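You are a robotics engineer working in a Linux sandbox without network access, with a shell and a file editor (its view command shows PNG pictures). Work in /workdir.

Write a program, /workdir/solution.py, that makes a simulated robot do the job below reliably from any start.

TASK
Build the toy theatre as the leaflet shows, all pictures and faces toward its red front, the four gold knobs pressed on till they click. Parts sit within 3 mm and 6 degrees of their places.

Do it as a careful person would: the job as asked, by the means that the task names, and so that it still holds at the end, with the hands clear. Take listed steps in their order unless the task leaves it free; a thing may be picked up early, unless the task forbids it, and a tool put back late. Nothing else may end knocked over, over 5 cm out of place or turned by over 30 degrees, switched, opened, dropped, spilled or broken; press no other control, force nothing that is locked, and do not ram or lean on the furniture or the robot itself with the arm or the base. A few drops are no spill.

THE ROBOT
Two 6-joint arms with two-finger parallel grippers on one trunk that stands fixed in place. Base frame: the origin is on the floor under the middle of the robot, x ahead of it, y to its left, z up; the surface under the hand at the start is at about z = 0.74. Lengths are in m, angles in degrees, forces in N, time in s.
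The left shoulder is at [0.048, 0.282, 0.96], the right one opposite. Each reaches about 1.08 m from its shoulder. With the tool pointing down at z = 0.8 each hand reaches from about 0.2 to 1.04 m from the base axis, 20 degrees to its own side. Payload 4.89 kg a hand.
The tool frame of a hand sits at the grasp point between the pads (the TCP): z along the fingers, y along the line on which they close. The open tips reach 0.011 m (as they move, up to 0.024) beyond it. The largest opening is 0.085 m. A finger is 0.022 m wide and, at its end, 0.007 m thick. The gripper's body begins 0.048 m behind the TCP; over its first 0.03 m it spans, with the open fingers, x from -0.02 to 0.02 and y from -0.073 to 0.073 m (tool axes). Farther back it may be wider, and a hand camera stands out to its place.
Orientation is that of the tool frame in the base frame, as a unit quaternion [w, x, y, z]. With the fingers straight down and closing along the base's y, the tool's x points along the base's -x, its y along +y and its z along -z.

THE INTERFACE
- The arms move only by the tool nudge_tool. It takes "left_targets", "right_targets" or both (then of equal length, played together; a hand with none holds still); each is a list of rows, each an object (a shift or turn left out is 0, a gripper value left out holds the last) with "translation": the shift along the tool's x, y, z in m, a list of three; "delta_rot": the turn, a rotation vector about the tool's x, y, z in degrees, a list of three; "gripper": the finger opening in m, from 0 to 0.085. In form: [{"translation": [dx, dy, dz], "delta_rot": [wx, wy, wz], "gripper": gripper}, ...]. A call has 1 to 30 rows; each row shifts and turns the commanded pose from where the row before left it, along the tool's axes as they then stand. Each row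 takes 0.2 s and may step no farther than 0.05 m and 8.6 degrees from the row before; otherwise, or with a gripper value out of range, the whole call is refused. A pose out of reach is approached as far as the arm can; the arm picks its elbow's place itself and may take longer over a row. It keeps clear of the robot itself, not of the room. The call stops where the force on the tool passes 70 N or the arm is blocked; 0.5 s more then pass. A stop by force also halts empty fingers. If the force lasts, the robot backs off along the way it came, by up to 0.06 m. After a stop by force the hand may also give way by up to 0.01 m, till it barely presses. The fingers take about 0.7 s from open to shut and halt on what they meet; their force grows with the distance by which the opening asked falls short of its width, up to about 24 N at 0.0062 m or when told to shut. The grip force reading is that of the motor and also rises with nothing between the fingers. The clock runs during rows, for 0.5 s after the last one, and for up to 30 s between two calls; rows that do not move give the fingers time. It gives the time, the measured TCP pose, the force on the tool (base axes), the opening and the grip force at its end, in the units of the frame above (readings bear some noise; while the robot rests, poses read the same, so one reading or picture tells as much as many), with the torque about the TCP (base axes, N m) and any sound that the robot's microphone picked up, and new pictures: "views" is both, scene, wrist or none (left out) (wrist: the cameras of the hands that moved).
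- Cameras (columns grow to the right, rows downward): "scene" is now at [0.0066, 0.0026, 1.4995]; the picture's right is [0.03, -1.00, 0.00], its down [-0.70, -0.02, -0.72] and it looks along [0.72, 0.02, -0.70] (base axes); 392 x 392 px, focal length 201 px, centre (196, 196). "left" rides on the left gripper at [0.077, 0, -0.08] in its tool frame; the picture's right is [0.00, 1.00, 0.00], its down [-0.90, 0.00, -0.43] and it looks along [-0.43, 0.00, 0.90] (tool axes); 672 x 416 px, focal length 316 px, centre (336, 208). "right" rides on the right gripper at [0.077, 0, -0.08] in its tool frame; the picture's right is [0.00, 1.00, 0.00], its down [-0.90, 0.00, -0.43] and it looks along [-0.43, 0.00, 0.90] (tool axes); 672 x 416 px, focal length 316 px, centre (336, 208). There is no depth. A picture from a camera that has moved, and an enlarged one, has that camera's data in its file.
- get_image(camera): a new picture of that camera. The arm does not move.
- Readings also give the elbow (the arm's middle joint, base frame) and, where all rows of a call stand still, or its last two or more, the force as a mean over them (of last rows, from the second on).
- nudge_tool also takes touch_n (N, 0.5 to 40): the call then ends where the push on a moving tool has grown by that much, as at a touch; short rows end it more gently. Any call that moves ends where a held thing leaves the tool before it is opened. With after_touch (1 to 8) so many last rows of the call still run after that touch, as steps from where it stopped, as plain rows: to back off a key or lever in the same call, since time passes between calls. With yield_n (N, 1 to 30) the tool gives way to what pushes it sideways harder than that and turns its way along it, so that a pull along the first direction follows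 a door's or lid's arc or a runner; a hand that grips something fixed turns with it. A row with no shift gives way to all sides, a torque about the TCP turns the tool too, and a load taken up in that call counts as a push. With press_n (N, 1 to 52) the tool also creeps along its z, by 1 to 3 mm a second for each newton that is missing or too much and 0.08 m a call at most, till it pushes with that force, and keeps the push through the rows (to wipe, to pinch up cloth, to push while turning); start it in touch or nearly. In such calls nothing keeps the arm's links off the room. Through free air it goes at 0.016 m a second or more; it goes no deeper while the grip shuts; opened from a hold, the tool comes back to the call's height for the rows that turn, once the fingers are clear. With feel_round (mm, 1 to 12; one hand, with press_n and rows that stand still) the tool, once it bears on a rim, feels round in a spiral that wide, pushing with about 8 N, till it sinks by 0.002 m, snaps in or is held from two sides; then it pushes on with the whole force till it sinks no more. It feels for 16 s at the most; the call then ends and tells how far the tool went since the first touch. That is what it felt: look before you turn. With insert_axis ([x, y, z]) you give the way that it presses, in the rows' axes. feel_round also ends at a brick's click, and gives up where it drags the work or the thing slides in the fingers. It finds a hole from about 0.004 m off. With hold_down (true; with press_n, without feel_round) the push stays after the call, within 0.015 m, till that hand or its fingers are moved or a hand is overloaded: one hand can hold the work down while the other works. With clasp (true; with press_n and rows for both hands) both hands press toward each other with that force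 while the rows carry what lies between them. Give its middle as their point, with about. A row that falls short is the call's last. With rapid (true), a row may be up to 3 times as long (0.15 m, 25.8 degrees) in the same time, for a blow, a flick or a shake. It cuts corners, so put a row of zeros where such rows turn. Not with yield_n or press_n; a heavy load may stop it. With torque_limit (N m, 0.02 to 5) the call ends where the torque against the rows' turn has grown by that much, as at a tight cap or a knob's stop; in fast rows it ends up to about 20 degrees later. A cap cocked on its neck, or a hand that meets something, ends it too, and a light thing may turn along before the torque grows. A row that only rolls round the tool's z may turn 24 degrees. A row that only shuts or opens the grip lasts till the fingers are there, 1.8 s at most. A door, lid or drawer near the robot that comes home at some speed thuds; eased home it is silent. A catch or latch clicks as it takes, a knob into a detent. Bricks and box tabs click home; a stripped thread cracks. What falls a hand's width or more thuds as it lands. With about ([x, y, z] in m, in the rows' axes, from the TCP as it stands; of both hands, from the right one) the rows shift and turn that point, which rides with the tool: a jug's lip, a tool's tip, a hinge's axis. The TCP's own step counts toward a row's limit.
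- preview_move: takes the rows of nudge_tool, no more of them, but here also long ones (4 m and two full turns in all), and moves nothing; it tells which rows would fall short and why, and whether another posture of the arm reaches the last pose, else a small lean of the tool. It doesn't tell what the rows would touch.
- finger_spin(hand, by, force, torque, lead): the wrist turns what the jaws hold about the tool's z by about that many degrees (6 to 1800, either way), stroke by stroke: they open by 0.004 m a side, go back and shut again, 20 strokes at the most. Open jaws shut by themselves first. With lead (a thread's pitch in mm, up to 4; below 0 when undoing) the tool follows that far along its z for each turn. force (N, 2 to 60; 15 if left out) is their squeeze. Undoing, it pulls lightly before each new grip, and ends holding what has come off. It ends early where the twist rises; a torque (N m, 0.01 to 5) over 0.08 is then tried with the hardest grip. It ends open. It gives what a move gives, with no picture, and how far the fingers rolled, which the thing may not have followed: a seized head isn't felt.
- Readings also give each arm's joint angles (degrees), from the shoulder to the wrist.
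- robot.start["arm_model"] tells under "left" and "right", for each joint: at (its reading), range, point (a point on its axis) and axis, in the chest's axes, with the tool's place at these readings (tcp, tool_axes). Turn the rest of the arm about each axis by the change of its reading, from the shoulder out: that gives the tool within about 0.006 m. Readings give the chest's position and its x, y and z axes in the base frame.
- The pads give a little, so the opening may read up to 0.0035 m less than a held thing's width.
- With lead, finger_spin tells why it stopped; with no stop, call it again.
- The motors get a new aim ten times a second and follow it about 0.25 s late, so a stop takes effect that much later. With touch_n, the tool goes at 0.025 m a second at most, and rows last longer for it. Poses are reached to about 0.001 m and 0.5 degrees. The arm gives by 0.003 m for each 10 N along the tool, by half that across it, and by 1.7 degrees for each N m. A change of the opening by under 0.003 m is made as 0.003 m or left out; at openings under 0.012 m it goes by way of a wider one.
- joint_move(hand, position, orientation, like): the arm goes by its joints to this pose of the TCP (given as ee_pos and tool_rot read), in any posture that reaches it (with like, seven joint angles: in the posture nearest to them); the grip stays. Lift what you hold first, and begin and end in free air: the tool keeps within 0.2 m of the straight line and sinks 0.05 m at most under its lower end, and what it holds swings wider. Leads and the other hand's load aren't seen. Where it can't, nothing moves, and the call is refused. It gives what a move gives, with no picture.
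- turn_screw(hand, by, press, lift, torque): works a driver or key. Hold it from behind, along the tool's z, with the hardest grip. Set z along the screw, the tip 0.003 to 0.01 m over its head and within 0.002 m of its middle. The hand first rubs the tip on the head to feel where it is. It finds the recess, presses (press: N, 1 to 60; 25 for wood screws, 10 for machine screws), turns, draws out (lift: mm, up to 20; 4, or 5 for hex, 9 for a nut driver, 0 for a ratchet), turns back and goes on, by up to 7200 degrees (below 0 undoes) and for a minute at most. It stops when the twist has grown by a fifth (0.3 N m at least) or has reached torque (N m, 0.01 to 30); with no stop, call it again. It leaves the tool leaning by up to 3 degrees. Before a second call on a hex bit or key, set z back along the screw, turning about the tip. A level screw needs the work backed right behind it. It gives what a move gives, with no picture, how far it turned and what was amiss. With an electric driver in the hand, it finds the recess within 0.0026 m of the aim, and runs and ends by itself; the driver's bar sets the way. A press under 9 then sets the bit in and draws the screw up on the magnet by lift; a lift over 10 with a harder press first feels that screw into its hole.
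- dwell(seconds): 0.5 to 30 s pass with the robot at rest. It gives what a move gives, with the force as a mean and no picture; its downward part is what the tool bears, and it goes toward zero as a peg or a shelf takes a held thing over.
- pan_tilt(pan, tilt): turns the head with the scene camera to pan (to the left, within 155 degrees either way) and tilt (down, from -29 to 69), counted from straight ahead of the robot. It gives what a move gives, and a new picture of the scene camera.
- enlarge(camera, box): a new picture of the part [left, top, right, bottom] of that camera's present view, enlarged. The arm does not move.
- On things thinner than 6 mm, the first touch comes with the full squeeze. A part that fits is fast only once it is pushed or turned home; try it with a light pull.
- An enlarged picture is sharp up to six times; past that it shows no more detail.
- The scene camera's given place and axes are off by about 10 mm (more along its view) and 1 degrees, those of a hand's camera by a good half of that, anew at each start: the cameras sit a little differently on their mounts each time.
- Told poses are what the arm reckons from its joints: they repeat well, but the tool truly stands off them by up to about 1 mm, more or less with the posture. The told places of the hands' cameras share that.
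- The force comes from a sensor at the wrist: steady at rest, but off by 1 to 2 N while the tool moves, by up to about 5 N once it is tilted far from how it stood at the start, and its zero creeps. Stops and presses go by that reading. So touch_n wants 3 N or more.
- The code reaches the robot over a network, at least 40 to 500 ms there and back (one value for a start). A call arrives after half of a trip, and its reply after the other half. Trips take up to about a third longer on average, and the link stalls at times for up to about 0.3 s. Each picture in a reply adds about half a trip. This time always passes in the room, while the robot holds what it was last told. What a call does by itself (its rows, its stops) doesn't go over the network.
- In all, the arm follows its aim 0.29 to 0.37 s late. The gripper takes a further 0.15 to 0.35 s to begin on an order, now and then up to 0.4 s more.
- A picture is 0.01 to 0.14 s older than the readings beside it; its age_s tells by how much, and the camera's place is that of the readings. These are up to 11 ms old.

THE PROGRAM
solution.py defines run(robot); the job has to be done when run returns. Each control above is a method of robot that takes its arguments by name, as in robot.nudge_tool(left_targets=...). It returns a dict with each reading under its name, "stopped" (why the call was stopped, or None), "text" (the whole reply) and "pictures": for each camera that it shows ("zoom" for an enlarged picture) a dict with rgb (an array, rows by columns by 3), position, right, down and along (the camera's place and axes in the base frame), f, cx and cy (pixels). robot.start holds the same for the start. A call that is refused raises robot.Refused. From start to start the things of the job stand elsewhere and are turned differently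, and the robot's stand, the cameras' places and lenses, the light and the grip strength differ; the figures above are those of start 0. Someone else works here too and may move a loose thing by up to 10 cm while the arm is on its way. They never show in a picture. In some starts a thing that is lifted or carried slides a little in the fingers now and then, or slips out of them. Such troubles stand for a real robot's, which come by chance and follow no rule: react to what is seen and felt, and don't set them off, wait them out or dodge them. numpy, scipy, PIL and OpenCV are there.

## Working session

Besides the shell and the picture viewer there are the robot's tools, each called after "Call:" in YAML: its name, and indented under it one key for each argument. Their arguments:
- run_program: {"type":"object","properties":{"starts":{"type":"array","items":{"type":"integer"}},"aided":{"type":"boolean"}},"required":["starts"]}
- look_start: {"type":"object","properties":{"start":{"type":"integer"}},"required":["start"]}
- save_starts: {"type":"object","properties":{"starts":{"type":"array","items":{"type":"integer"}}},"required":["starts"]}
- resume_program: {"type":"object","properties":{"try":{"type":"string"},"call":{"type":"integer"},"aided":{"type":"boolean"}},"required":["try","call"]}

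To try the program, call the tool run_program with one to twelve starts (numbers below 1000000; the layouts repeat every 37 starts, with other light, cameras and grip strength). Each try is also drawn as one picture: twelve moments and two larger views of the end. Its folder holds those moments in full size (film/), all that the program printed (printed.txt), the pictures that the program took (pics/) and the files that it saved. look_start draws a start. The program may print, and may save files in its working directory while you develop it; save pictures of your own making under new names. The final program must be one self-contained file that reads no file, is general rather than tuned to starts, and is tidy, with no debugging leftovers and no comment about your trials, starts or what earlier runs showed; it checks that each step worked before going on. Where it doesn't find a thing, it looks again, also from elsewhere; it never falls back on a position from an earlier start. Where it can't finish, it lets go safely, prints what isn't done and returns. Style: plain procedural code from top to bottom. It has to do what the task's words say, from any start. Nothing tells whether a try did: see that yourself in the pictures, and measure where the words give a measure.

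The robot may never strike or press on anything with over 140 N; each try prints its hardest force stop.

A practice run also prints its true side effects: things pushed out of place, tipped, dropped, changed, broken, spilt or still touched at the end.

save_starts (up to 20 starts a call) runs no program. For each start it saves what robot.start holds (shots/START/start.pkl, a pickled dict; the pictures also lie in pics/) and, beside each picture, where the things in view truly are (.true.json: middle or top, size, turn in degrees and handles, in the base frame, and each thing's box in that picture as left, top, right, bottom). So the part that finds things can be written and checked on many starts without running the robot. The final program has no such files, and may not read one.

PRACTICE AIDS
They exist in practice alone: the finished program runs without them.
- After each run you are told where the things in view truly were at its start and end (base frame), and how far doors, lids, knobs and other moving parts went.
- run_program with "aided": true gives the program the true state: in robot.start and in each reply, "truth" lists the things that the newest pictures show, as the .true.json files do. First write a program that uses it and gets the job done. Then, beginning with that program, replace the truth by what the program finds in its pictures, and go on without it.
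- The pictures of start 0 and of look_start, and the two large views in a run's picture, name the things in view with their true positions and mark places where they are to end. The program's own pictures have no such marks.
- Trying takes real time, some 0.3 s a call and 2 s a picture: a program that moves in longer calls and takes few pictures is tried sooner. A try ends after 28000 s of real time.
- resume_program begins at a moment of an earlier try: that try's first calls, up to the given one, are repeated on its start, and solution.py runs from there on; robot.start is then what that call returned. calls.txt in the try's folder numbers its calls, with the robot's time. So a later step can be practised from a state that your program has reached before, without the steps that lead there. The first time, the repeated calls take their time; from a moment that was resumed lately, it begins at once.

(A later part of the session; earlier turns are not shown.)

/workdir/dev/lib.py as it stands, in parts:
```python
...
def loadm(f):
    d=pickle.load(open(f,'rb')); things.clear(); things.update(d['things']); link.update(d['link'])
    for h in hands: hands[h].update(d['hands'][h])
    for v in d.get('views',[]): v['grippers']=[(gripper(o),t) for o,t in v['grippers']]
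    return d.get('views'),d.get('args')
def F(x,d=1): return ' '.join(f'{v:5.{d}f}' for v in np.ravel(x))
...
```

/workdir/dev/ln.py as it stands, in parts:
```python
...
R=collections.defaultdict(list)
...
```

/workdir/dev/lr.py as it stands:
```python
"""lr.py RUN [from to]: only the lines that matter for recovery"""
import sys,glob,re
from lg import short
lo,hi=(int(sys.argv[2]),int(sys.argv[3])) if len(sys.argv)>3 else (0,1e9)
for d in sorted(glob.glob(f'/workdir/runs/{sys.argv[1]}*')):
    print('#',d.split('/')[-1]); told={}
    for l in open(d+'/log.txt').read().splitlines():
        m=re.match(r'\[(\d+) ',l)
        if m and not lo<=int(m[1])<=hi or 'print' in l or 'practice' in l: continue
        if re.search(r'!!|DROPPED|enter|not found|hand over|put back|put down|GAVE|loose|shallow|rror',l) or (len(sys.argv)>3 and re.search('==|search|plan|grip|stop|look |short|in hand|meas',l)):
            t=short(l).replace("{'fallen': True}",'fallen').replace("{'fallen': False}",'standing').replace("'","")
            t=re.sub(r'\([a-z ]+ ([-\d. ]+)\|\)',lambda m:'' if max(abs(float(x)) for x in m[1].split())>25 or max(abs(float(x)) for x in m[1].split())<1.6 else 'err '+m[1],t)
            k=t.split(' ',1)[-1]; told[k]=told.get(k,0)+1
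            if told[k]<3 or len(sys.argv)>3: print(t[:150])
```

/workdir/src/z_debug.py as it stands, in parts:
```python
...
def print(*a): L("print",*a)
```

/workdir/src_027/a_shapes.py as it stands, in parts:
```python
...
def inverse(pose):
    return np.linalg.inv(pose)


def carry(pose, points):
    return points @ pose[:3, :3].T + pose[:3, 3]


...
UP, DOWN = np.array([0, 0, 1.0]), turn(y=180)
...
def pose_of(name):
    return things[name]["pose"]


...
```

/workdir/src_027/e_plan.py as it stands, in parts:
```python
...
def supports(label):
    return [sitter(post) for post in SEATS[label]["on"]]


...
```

View /workdir/pics/m.png

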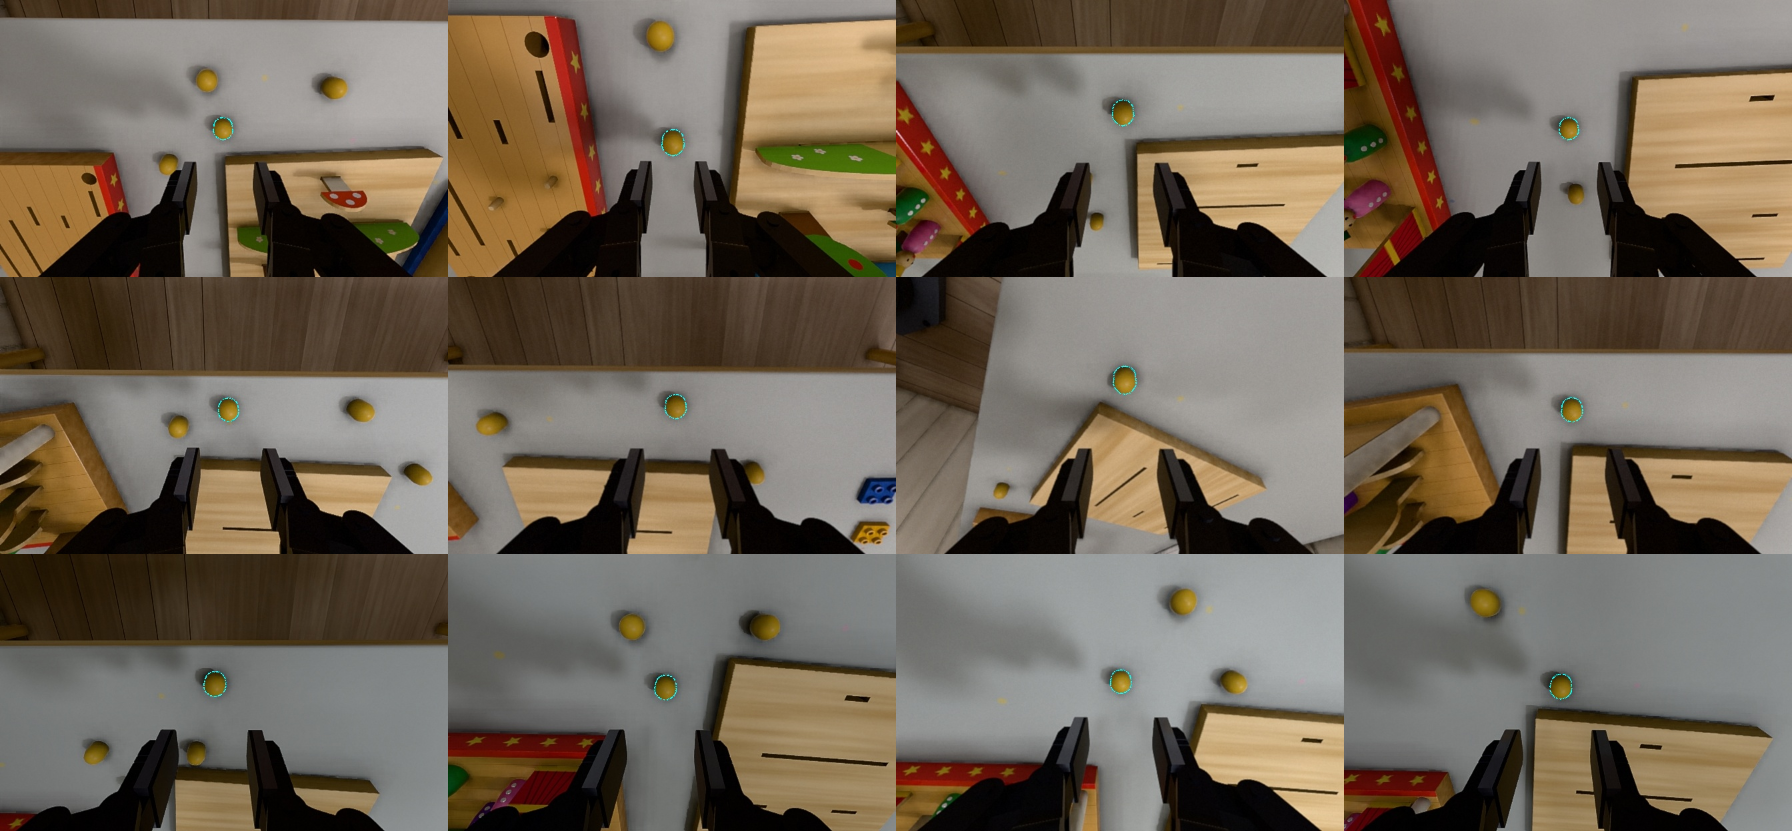

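```bash
cd /workdir/dev; cat > g1.py <<'E'
exec(open('/workdir/dev/lib.py').read())
for d in sorted(glob.glob('/workdir/runs/027_start*')+glob.glob('/workdir/runs/026_start*')):
    out={}
    for f in sorted(glob.glob(d+'/m*.pkl')):
        if os.path.getsize(f)<1000: continue
        k=int(f[-8:-4])
        if k<550: continue
        V,(name,label,*_)=loadm(f)
        if label in('gable','back bar'):
            P=[carry(inverse(pose_of('stage'))@pose_of(p),.16*UP)*1000 for p in supports(label)]
            out.setdefault(label,[]).append(P[1][0]-P[0][0]-230)
    print(d[14:],{k:F(v[1:9]) for k,v in out.items()})
E
timeout 500 python3 g1.py; python3 - <<'E'
import cv2,numpy as np
ims=[cv2.imread(f'/workdir/runs/027_start81/o{k:04d}_gable.jpg') for k in (773,777,790)]
cv2.imwrite('/workdir/pics/m.png',np.vstack(ims))
E
```

```text
026_start51 {'back bar': '  0.1   0.1   0.1', 'gable': '  0.1   0.3   0.5'}
026_start53 {'back bar': '  0.1   0.1   0.4', 'gable': '  0.7   0.8   0.5'}
026_start55 {}
026_start56 {'back bar': '  0.6   1.0   0.5', 'gable': '  0.2   0.4   0.3'}
026_start74 {'back bar': '  0.7   0.7   0.6', 'gable': '  0.4   0.7   0.6'}
026_start75 {'back bar': '  0.6   0.6   0.3', 'gable': '  0.1   0.5   0.2'}
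026_start76 {'back bar': '  0.2   0.5   0.0', 'gable': ' -0.3  -0.6  -0.1'}
026_start77 {'back bar': '  0.4   1.0   0.7'}
027_start55 {'back bar': '  0.8   1.0   0.5', 'gable': '  0.2   0.6   0.5'}
027_start75 {'back bar': '  0.4   0.5   0.5', 'gable': '  0.5   0.3   0.4   0.4   0.6'}
027_start77 {'back bar': '  0.4   0.3   0.3', 'gable': '  0.6   0.6   0.9'}
027_start78 {'back bar': '  0.7   0.6   0.0', 'gable': ' -0.1   0.1  -0.1'}
027_start79 {'back bar': '  0.1   0.5   0.1', 'gable': '  0.7   0.8   0.2'}
027_start80 {'back bar': '  0.1  -0.2   0.3', 'gable': '  0.9   0.9   0.0'}
027_start81 {'back bar': ' -0.4  -0.2  -0.1', 'gable': '  0.2   0.3  -0.3   0.4   0.2   0.3   0.2   0.1'}
027_start82 {'back bar': '  0.8   1.1   1.5', 'gable': '  0.1   0.4  -0.0'}
```

View /workdir/pics/m.png

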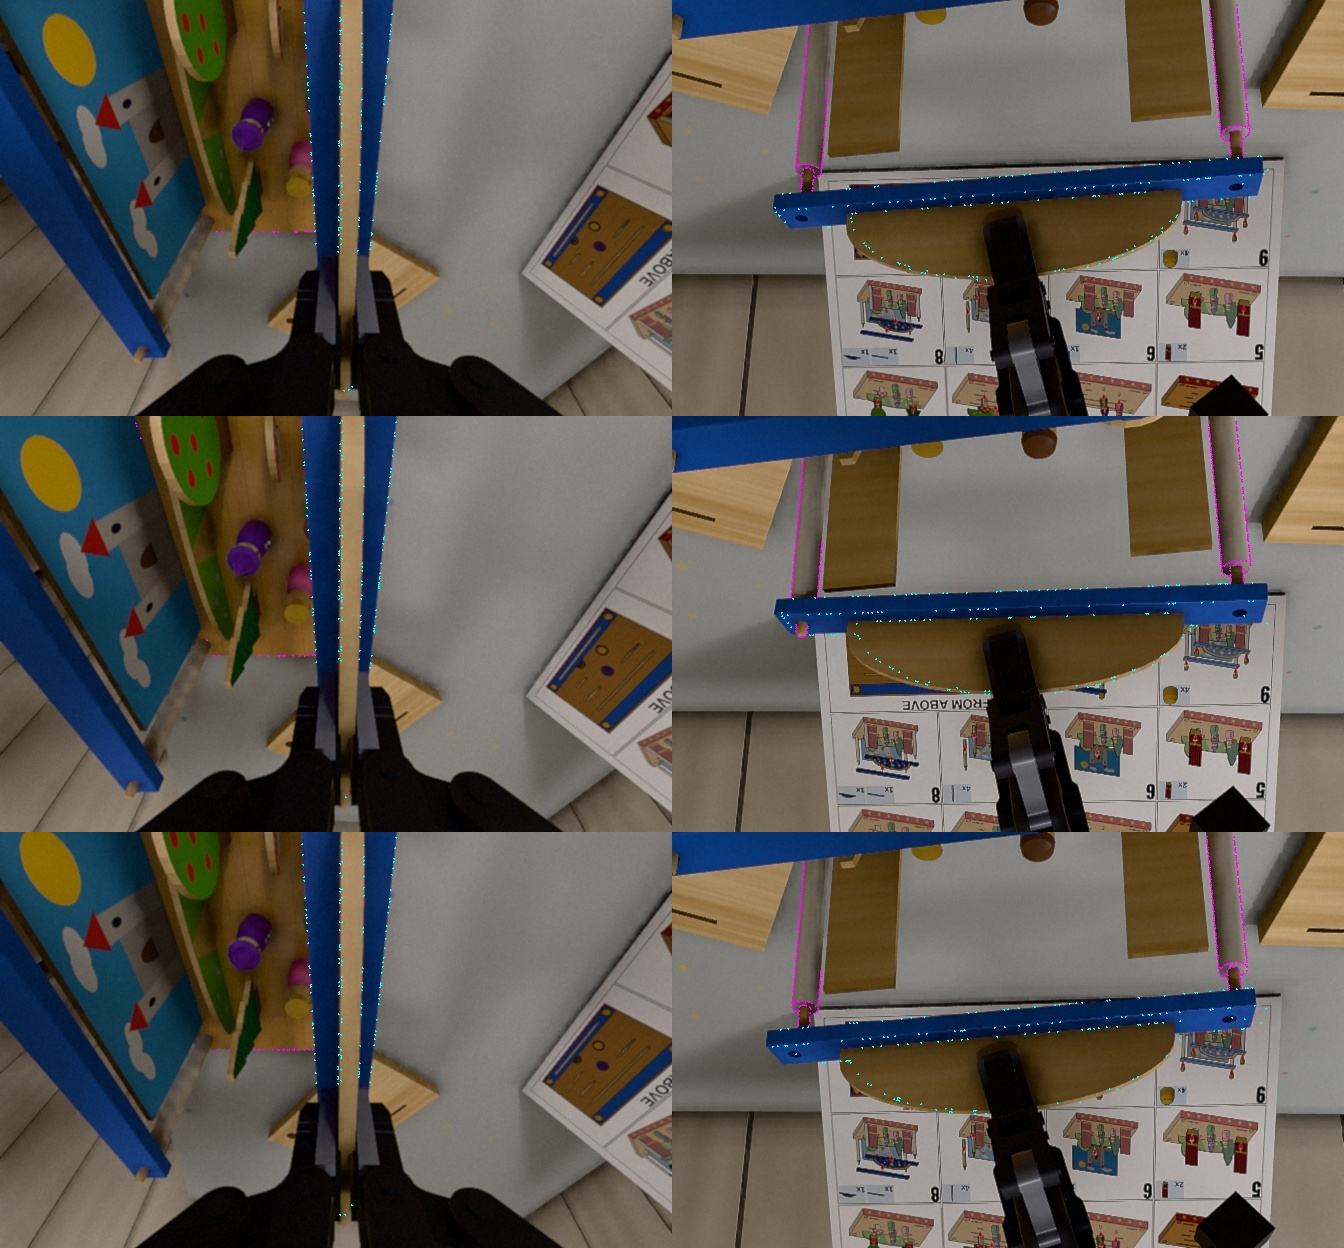

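```bash
cd /workdir/dev; python3 lg.py 027_start80 "back right post" | cut -c1-130; python3 lg.py 027_start82 "back left post" | cut -c1-130; python3 lr.py 027 | grep -v "put down"; python3 lr.py 027_start75 623 720 | cut -c1-120;  python3 lr.py 027_start80 618 790 | cut -c1-120
```

```text
# 027_start80 [980 1783 330] end
470 == back right post
470 plan post 2 right lean 0 worth 0.66 w 14
476 look 0.97 0.5 -0.8 0| 0 0.1 0|
480 grip 14.0 0.1 0.2 0.4|
484 carry low point (60 -24 41) (60 -24 81) (63 -9 81)|
486 preview left hand would fall short: row 7 (row 7: the arm would meet the other arm; short by 0.058 m and 4.0 degrees; no clear
487 preview left hand would fall short: row 7 8 9 (row 7: the arm would meet the other arm; short by 0.008 m and 1.0 degrees; no c
488 preview left hand would fall short: row 10 11 12 (row 10: the arm would meet the other arm; short by 0.077 m and 0 degrees; no
494 meas 0.92 off -0.5 0.8 46.5| 0.1 0.2 0| chg -0.4 0 -1.4| 0.1 0 0.1| stage 0 -0.3 0.1|
498 meas 0.91 off -1.9 -0.4 22.3| 0.2 0.6 0| chg -2.3 -1.0 -2.4| 0 0.4 -0.1| stage 0 0.3 0|
502 meas 0.92 off -0.3 0.1 23.2| -0.1 -0.2 0| chg 0.1 0.1 -0.1| 0.1 0 0| stage 0.2 -0.2 0|
503 stop: row 7 (right)F changed 0.6319 -0.0967 0.9075| 0.3 0.4 0.8|
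505 meas 0.91 off -0.3 0.1 21.2| -0.1 -0.2 0| chg 0.3 -0.1 -0.1| 0 0 0.1| stage 0.1 -0.1 0|
509 meas 0.92 off 1.8 0.1 22.5| -0.1 -0.6 0| chg 1.9 1.0 -0.8| 0.3 -0.4 0.1| stage -0.2 0.1 0|
512 meas 0.93 off -0.4 -0.3 22.9| 0.1 0.4 0| chg -0.4 -0.2 -0.5| -0.1 0.3 -0.1| stage 0 -0.1 0|
516 meas 0.93 off -0.4 -0.1 0.2| -0.1 -0.1 0| chg -0.2 -0.2 -0.3| -0.1 0.2 0.1| stage 0.1 0.2 -0.1|
516 let go
520 meas 0.93 off -0.4 -0.1 0| 0.1 0.2 0| chg 0.1 0.1 0| 0 0.2 0.1| stage 0.2 -0.3 0.1|
# 027_start82 [862 1894 204] end
474 == back left post
474 plan post 1 right lean 30 worth 0.30 w 14
480 look 0.97 0.3 -0.6 0| 0.1 0 0|
484 grip 14.0 1.3 0.7 0.8|
489 carry low point (86 -19 52) (83 -20 53) (83 -20 172) (84 13 172) (84 13 72)|
494 meas 0.83 off -1.3 -0.3 49.3| 0.1 0.1 0| chg -0.3 -0.4 0.6| 0 -0.2 0| stage 1.5 0.5 0.4|
498 meas 0.86 off 0.2 -1.0 23.2| 0 -0.1 0| chg 0.1 -0.2 0.5| 0 -0.1 0| stage -0.5 0.2 -0.2|
500 stop: row 9 (right)F changed 0.847 0.1348 0.913| -2.2 -1.9 -0.6|
502 meas 0.86 off 0.7 -0.1 20.2| -0.2 -0.4 0| chg -1.0 -1.0 0.5| -0.3 0.3 0| stage 0 -0.5 -0.1|
506 meas 0.87 off -0.5 0 23.5| -0.1 0 0| chg -1.0 -1.2 0.8| -0.4 0.2 0| stage 0.2 -0.1 0|
509 meas 0.84 off -1.4 -0.4 0.2| -0.2 0.2 0| chg -1.1 -0.2 0.5| 0 0.3 0| stage -0.2 0.3 0.1|
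509 let go
513 meas 0.93 off -1.3 -0.3 0.2| -0.1 0.1 0| chg 0.1 0.2 0.2| 0.1 0 0.1| stage 0 0.2 0.2|
# 027_start55
875 !! look_at the knob 4 is not where it was
928 enter knob 4 standing 0.675 0.413 0.75| up 0 0 1.0| low 0 None
# 027_start75
641 !! send the right hand lost what it held
694 enter gable fallen 0.645 -0.05 0.751| up 0 -1.0 0| low 0 None
694 plan gable right lean 0 worth 0.82 w 10 loose
704 hand over from right
# 027_start77
396 !! send the right hand lost what it held
448 enter curtain 1 {on: right rack seat: None done: True} 0.923 -0.206 0.812| up 0 -0.1 0.99| low 6.7 None
# 027_start78
684 !! take_hold the fingers missed the knob 1
737 enter knob 1 standing 0.524 0.231 0.75| up 0 0 1.0| low 0 None
# 027_start79
# 027_start80
633 !! send the left hand lost what it held
685 enter gable standing 0.425 -0.022 0.766| up 0 0 1.0| low 0 None
738 !! send the right hand lost what it held
812 enter knob 3 standing 0.466 0.327 0.767| up 0 0 1.0| low 17.0 None
# 027_start81
859 !! insert the gable did not go in
1068 !! look_at the knob 4 is not where it was
1120 enter knob 4 standing 0.682 0.206 0.75| up 0 0 1.0| low 0 None
# 027_start82
# 027_start75
623 meas 0.97 off 0.5 0.1 -0.1| 1.8 0 -0.2| chg 0.2 0.2 -0.1| 1.8 0 0.1| stage 0.3 0.1 0|
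623 == gable
626 plan gable right lean 0 worth 0.97 w 4
633 look 0.93 -0.9 0.3 0| 0 0 0.1|
637 grip 3.9 -0.3 -0.6 0.4|
641 stop: row 9 (right): the held thing left the tool; 0.6378 -0.1425 0.8644| 0.2 -0.6 0.2|
641 !! send the right hand lost what it held
645 -- look again
671 search gable 6v 0.96 0.646 -0.049 0.749| up 0 -1.0 -0.01|
694 search gable 12v 1.22 0.645 -0.051 0.75| up 0 -0.99 -0.13|
694 enter gable fallen 0.645 -0.05 0.751| up 0 -1.0 0| low 0 None
694 == gable
694 plan gable right lean 0 worth 0.82 w 10 loose
698 look 0.68 -0.7 0 0.9| 0 -1.0 0|
702 grip 10.1 -0.8 -0.7 -0.2|
704 hand over from right
712 in hand 0.86 2.2 0 0.4| 0.5 0.1 -0.3| None
716 in hand 0.87 3.8 -0.2 -0.5| -0.6 -0.2 0| None
# 027_start80
618 meas 0.93 off 0.4 0.2 0.3| -0.1 1.1 180| chg 0.1 0.4 0.3| 0.7 0.1 0.2| stage 0.1 0 -0.1|
618 == gable
621 plan gable left lean 0 worth 0.97 w 4
625 look 0.93 -0.9 -0.5 0| 0 0 0.1|
629 grip 4.1 -0.2 -0.1 1.0|
633 stop: row 7 (left): the held thing left the tool;  0.4251 -0.0243 0.897| -0.1 -0.8 -0.4|
633 !! send the left hand lost what it held
637 -- look again
663 search gable 6v 0.97 0.418 -0.021 0.767| up -0.01 -0.28 0.96|
685 search gable 12v 1.18 0.425 -0.022 0.768| up 0.01 -0.01 1.0|
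685 enter gable standing 0.425 -0.022 0.766| up 0 0 1.0| low 0 None
685 == gable
688 plan gable left lean 0 worth 0.97 w 4
694 look 0.91 0.6 -0.6 0| 0 0 -0.1|
697 grip 4.1 0.1 -0.4 0.7|
708 meas 0.89 off -0.2 0.4 46.3| -0.6 0.1 0.1| chg -0.5 -0.3 0.3| -0.2 0.2 0.3| stage 0.4 -0.2 0.1|
713 meas 0.87 off -0.1 -0.4 20.1| 0 0 0.2| chg -0.4 -0.3 -0.2| -0.2 0.1 0.3| stage -0.1 0.3 -0.1|
717 meas 0.89 off -0.2 0 0.6| 0 0 0.3| chg -0.4 -0.2 0.2| -0.2 0.1 0.3| stage -0.3 -0.4 0|
722 meas 0.88 off 0 0.3 0.3| 0.3 0.1 0.1| chg -0.1 0 0.3| 0.3 0.1 -0.2| stage -0.1 0.1 0|
722 == back left knob
722 plan knob 3 right lean 0 worth 0.74 w 18
729 look 0.95 -1.2 -1.2 0| 0 0 0|
733 grip 18.1 0.2 0.1 0.7|
738 stop: row 5 (right): the held thing left the tool; heard: thud| 0.5892 0.1868 0.9654| 0.4 0.6 0|
738 !! send the right hand lost what it held
742 -- look again
768 search knob 3 6v 0.58 0.513 -0.149 0.859| up 0.75 -0.31 -0.59|
790 search knob 3 12v 1.18 0.467 0.327 0.769| up 0.08 -0.03 1.0|
```

```bash
cd /workdir/dev; cat > chk.py <<'E'
"""chk.py < text : offsets of the parts' middles from their places, from the told end truth"""
import sys,re,numpy as np
from scipy.optimize import least_squares
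P={'toadstool':[(58,-24)],'hill':[(0,34)],'fir':[(-66,7)],'apple':[(66,7)],'castle':[(0,64)],'curtain':[(-83,-62),(83,-62)],'doll':[(18,-52),(-4,-2),(-40,-35)],'post':[(a,b) for a in(-115,115) for b in(-65,65)],'gable':[(0,-65)],'bar':[(0,65)],'stage':[(0,0)]}
for line in sys.stdin:
    if not line.strip(): continue
    tag,rest=line.split(':',1); T=[(k,np.array([float(x),float(y)])*1000,a) for k,x,y,a in re.findall(r'(\w+) (\S+) ([^\s;]+)(?: ([^\s;]+))?',rest)]
    s=[t for t in T if t[0]=='stage'][0]; x0=np.array([*s[1],float(s[2])])
    def offs(x):
        c,n=np.cos(np.radians(x[2])),np.sin(np.radians(x[2])); R=np.array([[c,n],[-n,c]])
        return [min((R@(t[1]-x[:2])-p for p in P[t[0]]),key=np.linalg.norm) for t in T]
    x=least_squares(lambda x:np.concatenate([o*(3 if t[0]=='stage' else 1) for o,t in zip(offs(x),T) if t[0] in('stage','post','doll','gable','bar')]),x0).x
    print(tag,' '.join(f"{t[0][:5]} {o[0]:.1f},{o[1]:.1f}" for o,t in zip(offs(x),T) if t[0] in('fir','apple','castle','curtain')),'| rest',max(np.linalg.norm(o) for o,t in zip(offs(x),T) if t[0] not in('fir','apple','castle','curtain')).round(1))
E
python3 chk.py <<'E'
55: stage .785 -.06 179; fir .851 -.066; apple .719 -.069; castle .784 -.124; curtain .703 -.001; curtain .868 .004; doll .825 -.026; doll .789 -.059; doll .768 -.008; post .67 .006; post .901 .004; post .669 -.124; gable .785 .005; bar .785 -.125
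75: stage .8 .01 0; fir .735 .017; apple .866 .015; castle .801 .076; curtain .718 -.052; curtain .884 -.05; doll .761 -.025; doll .819 -.042; post .915 .076; post .685 .074; post .686 -.056; post .916 -.055; gable .8 -.055; bar .8 .075
77: stage .76 -.024 178; fir .825 -.031; apple .694 -.03; castle .757 -.087; curtain .679 .043; curtain .845 .034; doll .801 .009; doll .764 -.022; doll .744 .028; post .642 -.084; post .647 .045; post .877 .036; post .872 -.094; gable .762 .041
78: stage .772 .027 -91; fir .781 .093; apple .779 -.038; castle .836 .027; curtain .71 -.055; curtain .712 .111; doll .738 .068; doll .77 .032; doll .72 .011; post .839 .141; post .709 .144; post .836 -.089; post .705 -.086; gable .707 .029
79: stage .699 .048 -91; fir .707 .114; apple .704 -.017; castle .766 .047; curtain .635 -.034; curtain .638 .132; doll .665 .089; doll .696 .053; doll .646 .032; post .766 .162; post .761 -.068; post .636 .165; post .631 -.065; gable .634 .05
80: stage .552 .009 -83; apple .57 -.054; castle .617 .018; curtain .48 .083; curtain .504 -.081; doll .512 .045; doll .55 .013; doll .503 -.015; post .602 .132; post .631 -.096; post .502 -.113; post .473 .115; gable .488 .001; bar .617 .017
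81: stage .761 -.006 100; fir .765 -.072; apple .743 .057; castle .697 -.016; curtain .836 -.077; curtain .805 .085; doll .764 -.01; doll .809 .02; post .844 -.109; post .806 .118; post .716 -.13; post .678 .096; gable .825 .005; bar .697 -.017
82: stage .801 .016 -81; fir .798 .082; apple .821 -.048; castle .865 .026; curtain .753 -.075; curtain .727 .088; doll .761 .05; doll .798 .02; doll .753 -.01; post .848 .14; post .883 -.087; post .755 -.107; post .719 .12; gable .737 .007
E
cat ln.py; cat x_rel.py | head -40
```

```text
55 fir -0.1,-1.7 apple -0.1,2.5 castl 0.4,-0.1 curta -0.5,3.6 curta 0.5,-2.8 | rest 0.9
75 fir 0.8,0.5 apple -0.2,-2.4 castl 1.2,2.0 curta 0.4,0.6 curta 0.4,1.5 | rest 0.8
77 fir 0.6,-2.7 apple -0.5,1.5 castl 0.3,-1.0 curta 0.4,-1.8 curta 0.2,0.5 | rest 0.7
78 fir 0.2,0.7 apple -0.8,1.1 castl -0.9,-0.1 curta 0.4,1.4 curta 0.4,0.4 | rest 1.0
79 fir 0.1,-0.3 apple -0.9,-0.3 castl -0.3,3.2 curta 0.7,0.1 curta 0.7,-0.7 | rest 1.1
80 apple -1.0,2.8 castl -0.5,1.5 curta 0.7,-0.2 curta 0.4,2.9 | rest 0.7
81 fir 0.4,-0.0 apple -0.8,0.3 castl 0.9,0.8 curta 0.6,-0.2 curta -0.5,3.5 | rest 0.5
82 fir 0.5,0.0 apple 0.5,2.8 castl 0.1,0.6 curta -0.3,0.4 curta 0.6,-0.2 | rest 0.8
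import glob,re,sys
from lg import segs
import collections
R=collections.defaultdict(list)
for d in sorted(glob.glob(f'/workdir/runs/{sys.argv[1]}*')):
    for s in segs(d+'/log.txt'):
        n=s[0].split('== ')[-1]
        if n in('hill','toadstool','apple tree','fir','left curtain','right curtain','backdrop'):
            m=[x for l in s for x in re.findall(r'off \[([^\]]*)\] \[([^\]]*)\]',l)]
            if len(m)>1: R[n].append(f"{m[-2][1].split(',')[0]}>{m[-1][1].split(',')[0]}(y{m[-2][0].split(',')[1].strip()} z{m[-2][0].split(',')[2].strip()})")
for n in R: print(n,*R[n])
RESUME='eJytmgk8VNsfwAcjFKWS5yHJllJatAh1LJUXLfaUFoNhbDOMkV1UlBplGfu+pKdokbKEo9VeIiSU0oJRo2ixlP+drd6/Xma8T9fnMzP3nN899/v73d85v9/5XUHomJnLUIwjgKJMRrsQPEgU+i9+d08sFs/4iXYjeGApZHG8p6ubj+oBWwIRq+rq6UJyxBCJGB8KWfgAEWtLwHuQiJ62JEo0hczPkKSQBfB2TJFoiiEqhKLHY0M5RjGhKBvyGKIN0aEUnBCZ347k44alX8Rrr04JO87s5yPzaFF27NhhMIEcjA9DFIliE6YXxEQdBGrmE/NWKgqXde886vhME6M1HnpIqDKhByR9pHqpfJqtxZarRFmPmvBDTdu3e3Q39uZCT0XZ+R9XRGuhI96tbRpovf6VPvgEDSQukYh5KNQPUJMeg4CCYJDRHlgMibLDk4zGObq40G2E48cJ4mbQlcSJ/L+K8xDo0cU6icHuMVDsDtRR+koDN3ZO5B+pc4VdTx92ZDT0gWCxRM2lX2lwrIgkOZsUA+dKpTx06sTCoN37KuS2J4E7iZorh33t4alguZRUM1dAW4zN7UegWzOCSIFJA1xB4yQRXiESAWPnQSIQuIBu2TJHxiOlGI4+kb7l85AGHEv6RJweZsKCbUUJTekvwAyCpOiMxzT4vrul8WhCMVS9r7kq/JEzyOlXezxg2QYWwhf6zUIK8OPMEBVqbyZ43X1f2XGUBj5pJiWHjPZNAdrWk0jCOOJlV3KGzpY1oQBMBsztwZ/m+UwDB+ftMl9LS4ajMat6n5X2A4tbq3D6YzRYXf/aXfNABqx0nV8kedcIyFxKCHA6XwOrTkoXRNeJgtvn2spFhpNBg43x8ZJxGnAuqs6+spY796BDe5KnkXCOeAcP5lzyIGEcsMjPyeGvH03xOOMSAcMtbqu/R9yEPWzbAnz856u94DCzHRaw5Nj9VXddodCF5J/gJli+La//zFfswmuu4D3I0wkkHJYo60UgOnMkFtgrpqaUE/lttrHHmpUnvcdO8ynrfBD+vxwK9bpRrmMk8DlE/esxCC5MiVjABYuxd8GSOOJeTuG7N2GQDbdnBcpFjHw38KC5zN2hS28Aqx2y5dj9GSHh7YuW3f4FzlRxhVyw9iRZIsaWs30fVm5HT6CLYXqdf0Jnx3fgfWf9VXrGXoMEZjusYsmx+0ukFIU96lt/AvrC8oipAfPZOxI5T702SdccZ6s0OLN5YdKjMRq4fjjt8a6nwZBsGMZ3c7gXPLuX7i07ToOC6C/50CwNZjdJFah14cDo0M0FY2+KgLFPwkK+c/ZgEe5FUa/IYSCuGuiXg7Cuw2iiUqR6uVuZeQl4Cm4NThJnTkbbEfBYynFP8nSMm5sLVpZExGI5a3EkRrZ6PfY0XBUx0yziPQ0YpQqND27IA3uXXrlR87QXeAIbI4EJGtR5tOtjlOppGFSwLNaDagMtoJ9vOykL3lXDFHuiLeE8AZOAEp08mFz98XjwEA2cze62PibNnRa4fQwVDuD2I/SCNoij2BEJbhydRc67XSX2agy8RK1Io0eZFNX0d4+qLeBDwVKZwpv94MKVmceUkeXDp6kgmITInXDeO3rthDpQCTMSlFidBA4YO9w8n7gWjGxDtbX0WgATdfXmL8gDOHOoLShHlDt0ZPkgOjrguHTvAx/Sa3aszYDU0W2Z+8e+u3eU0Qb1hzr9YIjZDm1Ycux+k9AHgqjnD35aPsZY7p0/tfnIji+rOLvHakoTeHw1HBZvCROUQO6kU5YjGtXlBGW0/k7suP0KiCvOeiWHuMdFOX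JNz7VwqBA7o6WKTw82eRr/VWJTBlbo2/jZRm2Casl+wyvqnIDVSsr+YWScXDMdg3SZqbgHWZixjLDYKQxfmYYkaiRuwuQTldSReI0MuJXqt0gMMfxnna5w4/EgEKQ/974lbx/Yf/bU+RWI4fWwx4nmahlQfMvLxQoUP7hu9424sPoaiNZ8IFju7AvfbZOJDncLhidHZ5sfR9RYOW1Gg9BT7gyPqEFgI3Nh+c1jFmeltDLgZ/f2OA0EWTfs1F9W7w7CoIXCfXJ8faD/QeiIHoJM9t0lfFg9Ax7Xdu7pVyUBE6lTDqFqjVA2quHGXnsP0P/kwuWeJC+QqsCbfQdBDrHfu0jp2dSR1Tgjj0zrPLvuayrEBOxLNX1AA2/zFi/UXVIKW0Y+GVR96gWxEyi+qAEa1Dwha3A1LRNeI5zsw1Dz4ejcFPNwq2YY0Li8QejsRVjx0vqcZ04JcBxRvj+tigb6GsxWk/8D8mrOyEpGBc/9V2fAdt4BJ/qMvLIiv9Y+wBistHJaVdPdC1ZQ30hYIlbuunpMXQKRs5a6SCBp2sMIT5NPWmGtsGo3gQf9BgvnjpxB7RsxgeJY3nmfECsX3Io2zOiaCjK/A8bGhXPOpKdqQ9zw8haoq6vhc0umfVsSWoWsrsWYPgP1zHagz5Jj92der+yWOx/xE9AIawlZMOxiEcD1EsJYpGVtMESOvPMlk44pKocCga4XeiET33mrx4OP3f/6HMxktoN5LDl2f9mBMEv9wbaflrxxFq/UlHinOyDBEC9rR+Bm9+I9fnHVbeluUP8Xz4GMM1R4Su/eOp2Z3uAczuuPcqHXQKgD1aqRRQXVD40S8v/sBlKKPYl6omlQOdcG1QlDQcqr419e3o8DM8lUUnkLBZx2puSIIzn19rXiadQTUwqJl5jLnJejL4Zox5lcoeyxrylinD9i/NDZm06A+Y+KSMNVEkAnvM+4M70XCB4qUhfedAImDRo4z0XkZi0p8ELzBcFh0ceUUzHpYFz91XWn44vhgHC08wzeIDAnT+0lROR2KVnGlIZMibyYSe6MJ9gwFujJwdkD/DjkVpASJRbcDX68EfvXJVSnVwSx+TclqkzaVf+ZtvJpTVMC8cUvaW96iFjG36r9rbRq/5nWTa/8gkrn81/S/tlXt5qWX/VbaVf/Z1qRwF3xaR2/ptUr6chaotr0e2hxfByn2rG523f7Zr6FsFM95r5vE6wNnhXJP+s49KnSNjJLew1UCcGd+/2bgEP5SvsERK6M98te/q2B0LXEDLw6ehkkHwQLeXIPQ29J5eg/iCFQMvnlhzXIVOtcv23N1eNTmmp89KmGk+KI/FLYaulIxmkYe8NJQ2iQBl4tO9ujM3wByFkU7BW80wecb6XueInkyzsfnHfwfX4KfiE8UfKL94UptvueK+omg7jidy6r7x+Eb66bJ5qjLsIPm0si25BxirtzxuIlp4QsxUCW54j8Iluzanh6FNyRHxODQVL8LR7todnth4H75UAH0Z7X4GFz7+xYBPkMHwb7QiIKqhhN53lP8gJr1pDPXcpLhdQG5TRTGW/gsaRvTm/WYbgA63P3KGJlK96D6/8QnxKyPANZhSOy6O0D2KPPyTDZcqzuLoLscEI3z5J0FFhdbl5NuPAK6Fxam6aKBELzgI6ylC4yvPdMtdLS1wj6Wsn6uJ8+D4W8ij0jLbZBvwTPi7p+R+E8pfm7YhHkNozCIrV5U8qYRZhbk3+mzEiegcPg7ZhlGjQ9o2b+8nC0w1IMechoRq1sMv3QSYKkt4Xfdl1QwIWSc9h+FyAMhtSY3egH7PZk5q4LyGxn7q62KHryJgomAZY8ZLXDLRei7o8h9vh7TYPmjgdU7ra9AgQ3LN4R70DRB24225ve5Y6T+e0JRFvsv6DzhTDAJdhDNNTTjwGYmEA/RlgVThLR898u/q53Z8aoTy/yHNzrxD8rU8yB7NXnX1IyiQD1SGY/VUkBCmparWlZbwGbd9v2XEDkulo+dA/VBQOUuvfj8xZOsKLW/wg+lgj9n7ovkb8fDI2jGqWTEDmUuZqch6HnL0pDP+jN74VzJP1KyTlkXvvV30vKOPF/KygLXwk9gtg4CDj5+7BUdyFg7Cg4BzK/K8ETT5rUCJUEiZMDNpvgyLMv5wSfD8C7YXV6OuEd0C2Lp4x/TiF4F92X9xVRSlsren514k6IarF9vbtXF6CMpKnP10oC1MFIl/7zO6DuAZvUjch1yQri15FxgKgYuNt5tZA7I6DdXDCsQj0e44ploHsRiCQcBTeNPM3DFuOC5KXRTHuoT24PPcH82rNjN2fQACUUkSKj6ZODgptAfhBc7CY1BbvYeEF2n/3t8xllFyZE9QqRbyZqRFn1i0rR7oPprPNBmHquUFY907aMrYztsqCd5y5nlH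1cbuY8GmrDLilCdR2zeYEiFdzNA34iFmOLm5SThyV/kcV5kcVJm/71DyklilbND5xnmZxanxq3PrNyW1Vmx+IcYHJ+k5sSJ9qBgJl8WTnkDz6tk4mGea6fvaL+UQsejtg0w/puP4hntkMXlhy7P7JtTZ1RSdIva8EL3jVtt+GymIO4kaMd4kaGaDLai74g6oMsUplT4EgHGW3vSHSlHGdUtomTz5EbxX33/ecWQ/60OGp+Cw0kEPsn9CKz4CX+XVXrd1NBczT20aUOGpwGgxrezSyGhS+WogyiXQFPM4+Xo2AraDQS6NHXn1cWrbhyYeTZLFDyWHf9xxFkxxPbAvu53AV7Oq1HnvtklB2btuykF7uiv16trBo3g4clnsr+eWQn0F4SG+42pA/FgteqWU+YwXmCcx4hclDCLG7rtLmbAaqyirK0RRTMmnG1aZn/TkDcQFlvNX8zxIsUxSMzH1ZLGStIUsu5dAsi1mNyY14N5i0cRzBNjLPRWojXlm9KGVMV2QcrV7zTyN9YWcFplrHlN/dbixoJ2GpdY44H1xHPPNDh5857kZjJCKT0JceJB7ErY/1w4uVg4SLH6zNbkVtN69qDF9tqDZ/GyPSfjvMG5iuW5M5t7AQaa2ctcvSzhh2F+wSoiIo+galqw1ZucHpbltuG6W2Q5xjq4NLT3rCKUocJw7nBDK1wnxpkvBmMSPqOK3QnIQRSn93mNP1fkdkBkhkQ21lTqxswz2sgY6DZHLSthKZDm+lhT1RbvsPQF+bWnye0vDoGK1OiNZ7Ku0EFT+p6c39f4LzBffQWIgck18Xmi7sBlGCORevB3dBZfNd0t/ZjoO0JKHXHusF60T1frenhUfVS6TOXQO60lfiVfk4LkB4k+L1ffgj0RQeC0vdBzCvkkfYdTgqclNvu5vy6VReO7Wispoc9g0x1EXrYC6qszdh87Qr40LJsFn2x0Q4tWrIvzRCiWsU0Hm3XAig8PS6aAFTyrsfrzv0FKy111QBynXvpmSF62Gv8ZNpzJom7sOekwsN4Ze2kinw7raB/qCEfeoJ3n6w6timrEDIimJM6vQNL/1hGV0rFSZuDbm2fVW5+nFuuxcu6l+LLinnZricZ8Sgo7HC51YB+aFydfEU0ccFKpZxI9kwDlTWO2RsXx0J2fLEx9rmZt7qwbPOs+hBEfiPtbm6/cXEqdw+O02o1yzqi7RCuRGsTc/AKduH7nkwIFbkJZJ+3S+rMQuDLhnaG7b35oIABqx12eAM+PH31P9/b7WYqtbHy+vosRAnuIHfQ55L2piBGm9NO+hk4l1ZxsLpwvZMR3b/IAh44jIsLwYvCeD70BMRm5T/f8fv/yzt+PR4e5pMz5mCDVuHF5vb4t/BGdaX2ybHZGz9s2Kn/qbYZGsVfF5gdRgWDzHPwsRZ1R//Fwo1sed9EvxzK/nqofFWNZCX/uZwVGeHJOW/jGA92g/r+0q3cRUjOceUI5Uvc5WIzWC8k3Hl+nyvwi1RtH0SejFHcWqCxNwVOE71+4xX9RYKtXnwBwQN4S3a5m7ibAVRQyvpiwaGK+viuG5+dPGBm6eL+x4hcnJ7PxSVOrjBo/bM9IVox3D2p/Rwg8eYrxlcQSrRSencbzCzwBhtoqOftyM28As8lzpLn7E5FsfVKakKRWrqs62KY40CSdPVA2iru3AnZiqFdHPHOzBfmXojfeFD2IZvLn7GZy7Ms653ytwnIHu6kjvXLRrke5sbvl1ezroL/PwoKdVy8/d4n0yHG1Vhkc4ilFxrJKCQVdmMkOkhuTSI6Yu3obIx1ZTK7+prO0haSewUbNA/Zp6a/Aofc/TIdH9wEW+SN9tYsfw0Cmf2gjtV/mNkPc5dPVOTIdcIxS9289uRaiO9+omEWE6B1GOW7anwbDarWKlmSwrlz0VAKR0y2LdgXMm2SoZW3PTLb6sOvq42uEpL4jNIHLBtmlP0gB+/dXDRT6Si3mLiJSfNhlursq1imAej7w4Zzjvb8kvFomFeCm0QuHGWZkt3ONuXy32tKqTfYsaCZNCi9Uf70kl4IMg5HSZc61IL7MvIOZQE9wPDIGvG8NRBccZjnvqCSBoxLF7kLhCXCqiEBlwjNXPhB7GsuHVPGLossfelj+ZrWeAamhO6iKWBObkpFHhsdbEIpNDVQtPBpokEiL6ayzjoS1IovLUmOfQW68k929C+gQdugrZkpEiUAc0Q64/JwLbzzRchuiPYQNPKJyD2MqwVRzIQcNgAFNTF9GhzxtrGt9eHuH3s4MTqeOvruT+xVqGQmpCbSiiR5zzpF6//MB7fVLFYJxb8Ap2oXHxlaToMl8hp8lrQi0OMCTNtm1ILmv1Pslm9sAy1MRhjBYqxjMTbJudoaRP0expXXSVkV2tcAqXwoYH8zDeiFKkr6e+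YDi5SUltiIF2BvjkgaeRkNtNm7XA6/XwyTLtrZY/lrQfVFF+OTm9pAPcuO7I0N247pent6iZTfw7jnRFs+PqQQuuZaOKY+pcGc6JYvB+KygLXcPast53vBMo30tVkvaVC9V9rudHAhsL3ssXn/Gke44O8DlfPtmkGhFo+C7t7MMvazZm2+4BsBrVOlMtxVpzgxNhZvu3JqZTF8zXewy6SFBoc1lAWFI7OA/8XBpmtfeoGF7pwSc2SDuMhsN/rr0mLwyuDvxRrFrnAjT56VaUM72NYePeBl+52xlMWYCKW3kDu5+58tLqb2NYOKrbaENDi8NT1c8iMNRms+FF51JgvEa5hkzLKggk3GnQny4zToHhJZT3JMAypPtzRX7DCFy7yfB08sbIEi+yvlsFszyyJ/wFyqqtYwu59bU3LEPKpfuW5JUQqMmXYp/wiCOTh24hwRwewfc1WKcKCC82/uNJARTNnR23WnLqcAedraUittE5h1pt/8dkADdJWuwAxa/PzEj9RdjD5L/W2Yiouzy28+aYbeEQcjlzq/hcRP9wK+vPu4IenDX8S9WlTgw2pXYMqBogfLw6aPdpVLENTD44QboU+JFiPm7JNOWkbP4lj/xwkJM0xM0WO/Z6EsIkS/bVpaDH2q8BoYxDEbr2t1iiGO6Tz03qBgJRXQ9tyQsEMcc0BOX0FPuRhEBuinOBa4wiR7qm7swlaAb1DcLWuUya5cfDNl3g0vakYmt6ZEshAS41U4TgdJkTBEBw8kK3JA/n7e2BlOY5JHqDGOHsD8bgY/njPv0P3DuaD25OfoH87luD7/RS72zdLFrLIGuygHWWWKTyrZxgrFykDxz2t3dv6jrIETE1tX+6edVmioqfuxtyu+ybOLcuyyxq4NsXaN70u5sjSJQua3ZaSd23fzeqr+DzlO+pQ='

def _run(robot):
    wake(robot); hand=holder(); name=hands[hand]["load"]; hands[hand]["load"]=None; send(hand,[{}])
    def lean():
        T=robot.get_image(camera=other(hand))["truth"]; t=next(t for t in T if "backdrop" in t["name"]); s=next(t for t in T if "stage" in t["name"])
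        P=shift(*s["centre"])@turn(z=s["yaw"]); c=carry(inverse(P),np.array(t["centre"])); k=carry(inverse(P),hands[hand]["tool"][:3,3])
        return round(c[1]*1000-64,1),round(c[2]*1000,1),round(k[1]*1000-64,1)
    def g(o,n=0): send(hand,[{"gripper":o},*[{}]*n])
    def A(): g(.014)
    def B(): g(.007,5); g(.014)
    def C(): slide(hand,(0,0,.002)); g(.014)
    def D(): g(.014); g(.0065,5); g(.014)
    def F(): g(.014); g(0); g(.014)
    def G(): g(.007,5); L("      at 7:",lean(),_f(hands[hand]["opening"]*1000)); g(.010,5); L("      at 10:",lean(),_f(hands[hand]["opening"]*1000)); g(.014)
    for k in range(5):
        for f in (B,A,C,D,F,G):
            a=lean(); F0=_f(hands[hand]["force"]); f(); L(f.__name__,"before",a,F0,"after",lean())
            g(0); slide(hand,(0,0,.005)); slide(hand,(0,0,-.008),0.001,touch_n=7)
        slide(hand,(0.001*(1,-1,-1,1,0)[k],0,0))
```

```bash
cd /workdir; ls; ls src; wc -l src/*.py; cat build.py
```

```text
build.py
dev
pics
runs
shots
solution.py
src
src_022
src_023
src_024
src_024pre
src_025
src_026
src_027
start0
a_shapes.py
b_arm.py
c_vision.py
d_survey.py
e_plan.py
f_skills.py
g_room.py
h_search.py
i_rescue.py
y_main.py
z_debug.py
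   272 src/a_shapes.py
   420 src/b_arm.py
   427 src/c_vision.py
   131 src/d_survey.py
   174 src/e_plan.py
   418 src/f_skills.py
   176 src/g_room.py
   264 src/h_search.py
   338 src/i_rescue.py
   140 src/y_main.py
   115 src/z_debug.py
  2875 total
"""build.py [final | RUN CALL] [--extra file]"""
import sys,glob,pickle,zlib,base64
a=sys.argv[1:]; extra=''
if '--extra' in a: i=a.index('--extra'); extra=open(a[i+1]).read(); a=a[:i]
parts=[open(f).read().strip('\n') for f in sorted(glob.glob('/workdir/src/[a-y]_*.py'))]
s='\n\n\n'.join(parts)+'\n'
if a!=['final']:
    R=''
    if a:
        S=pickle.load(open(glob.glob(f'/workdir/runs/{a[0]}*/s{int(a[1]):04d}.pkl')[0],'rb')); S['calls']=int(a[1]); R=base64.b64encode(zlib.compress(pickle.dumps(S))).decode()
    s+=f'\n\nRESUME={R!r}\n'+open('/workdir/src/z_debug.py').read()+'\n'+extra
compile(s,'solution.py','exec'); open('/workdir/solution.py','w').write(s); print(len(s.splitlines()),'lines')
```

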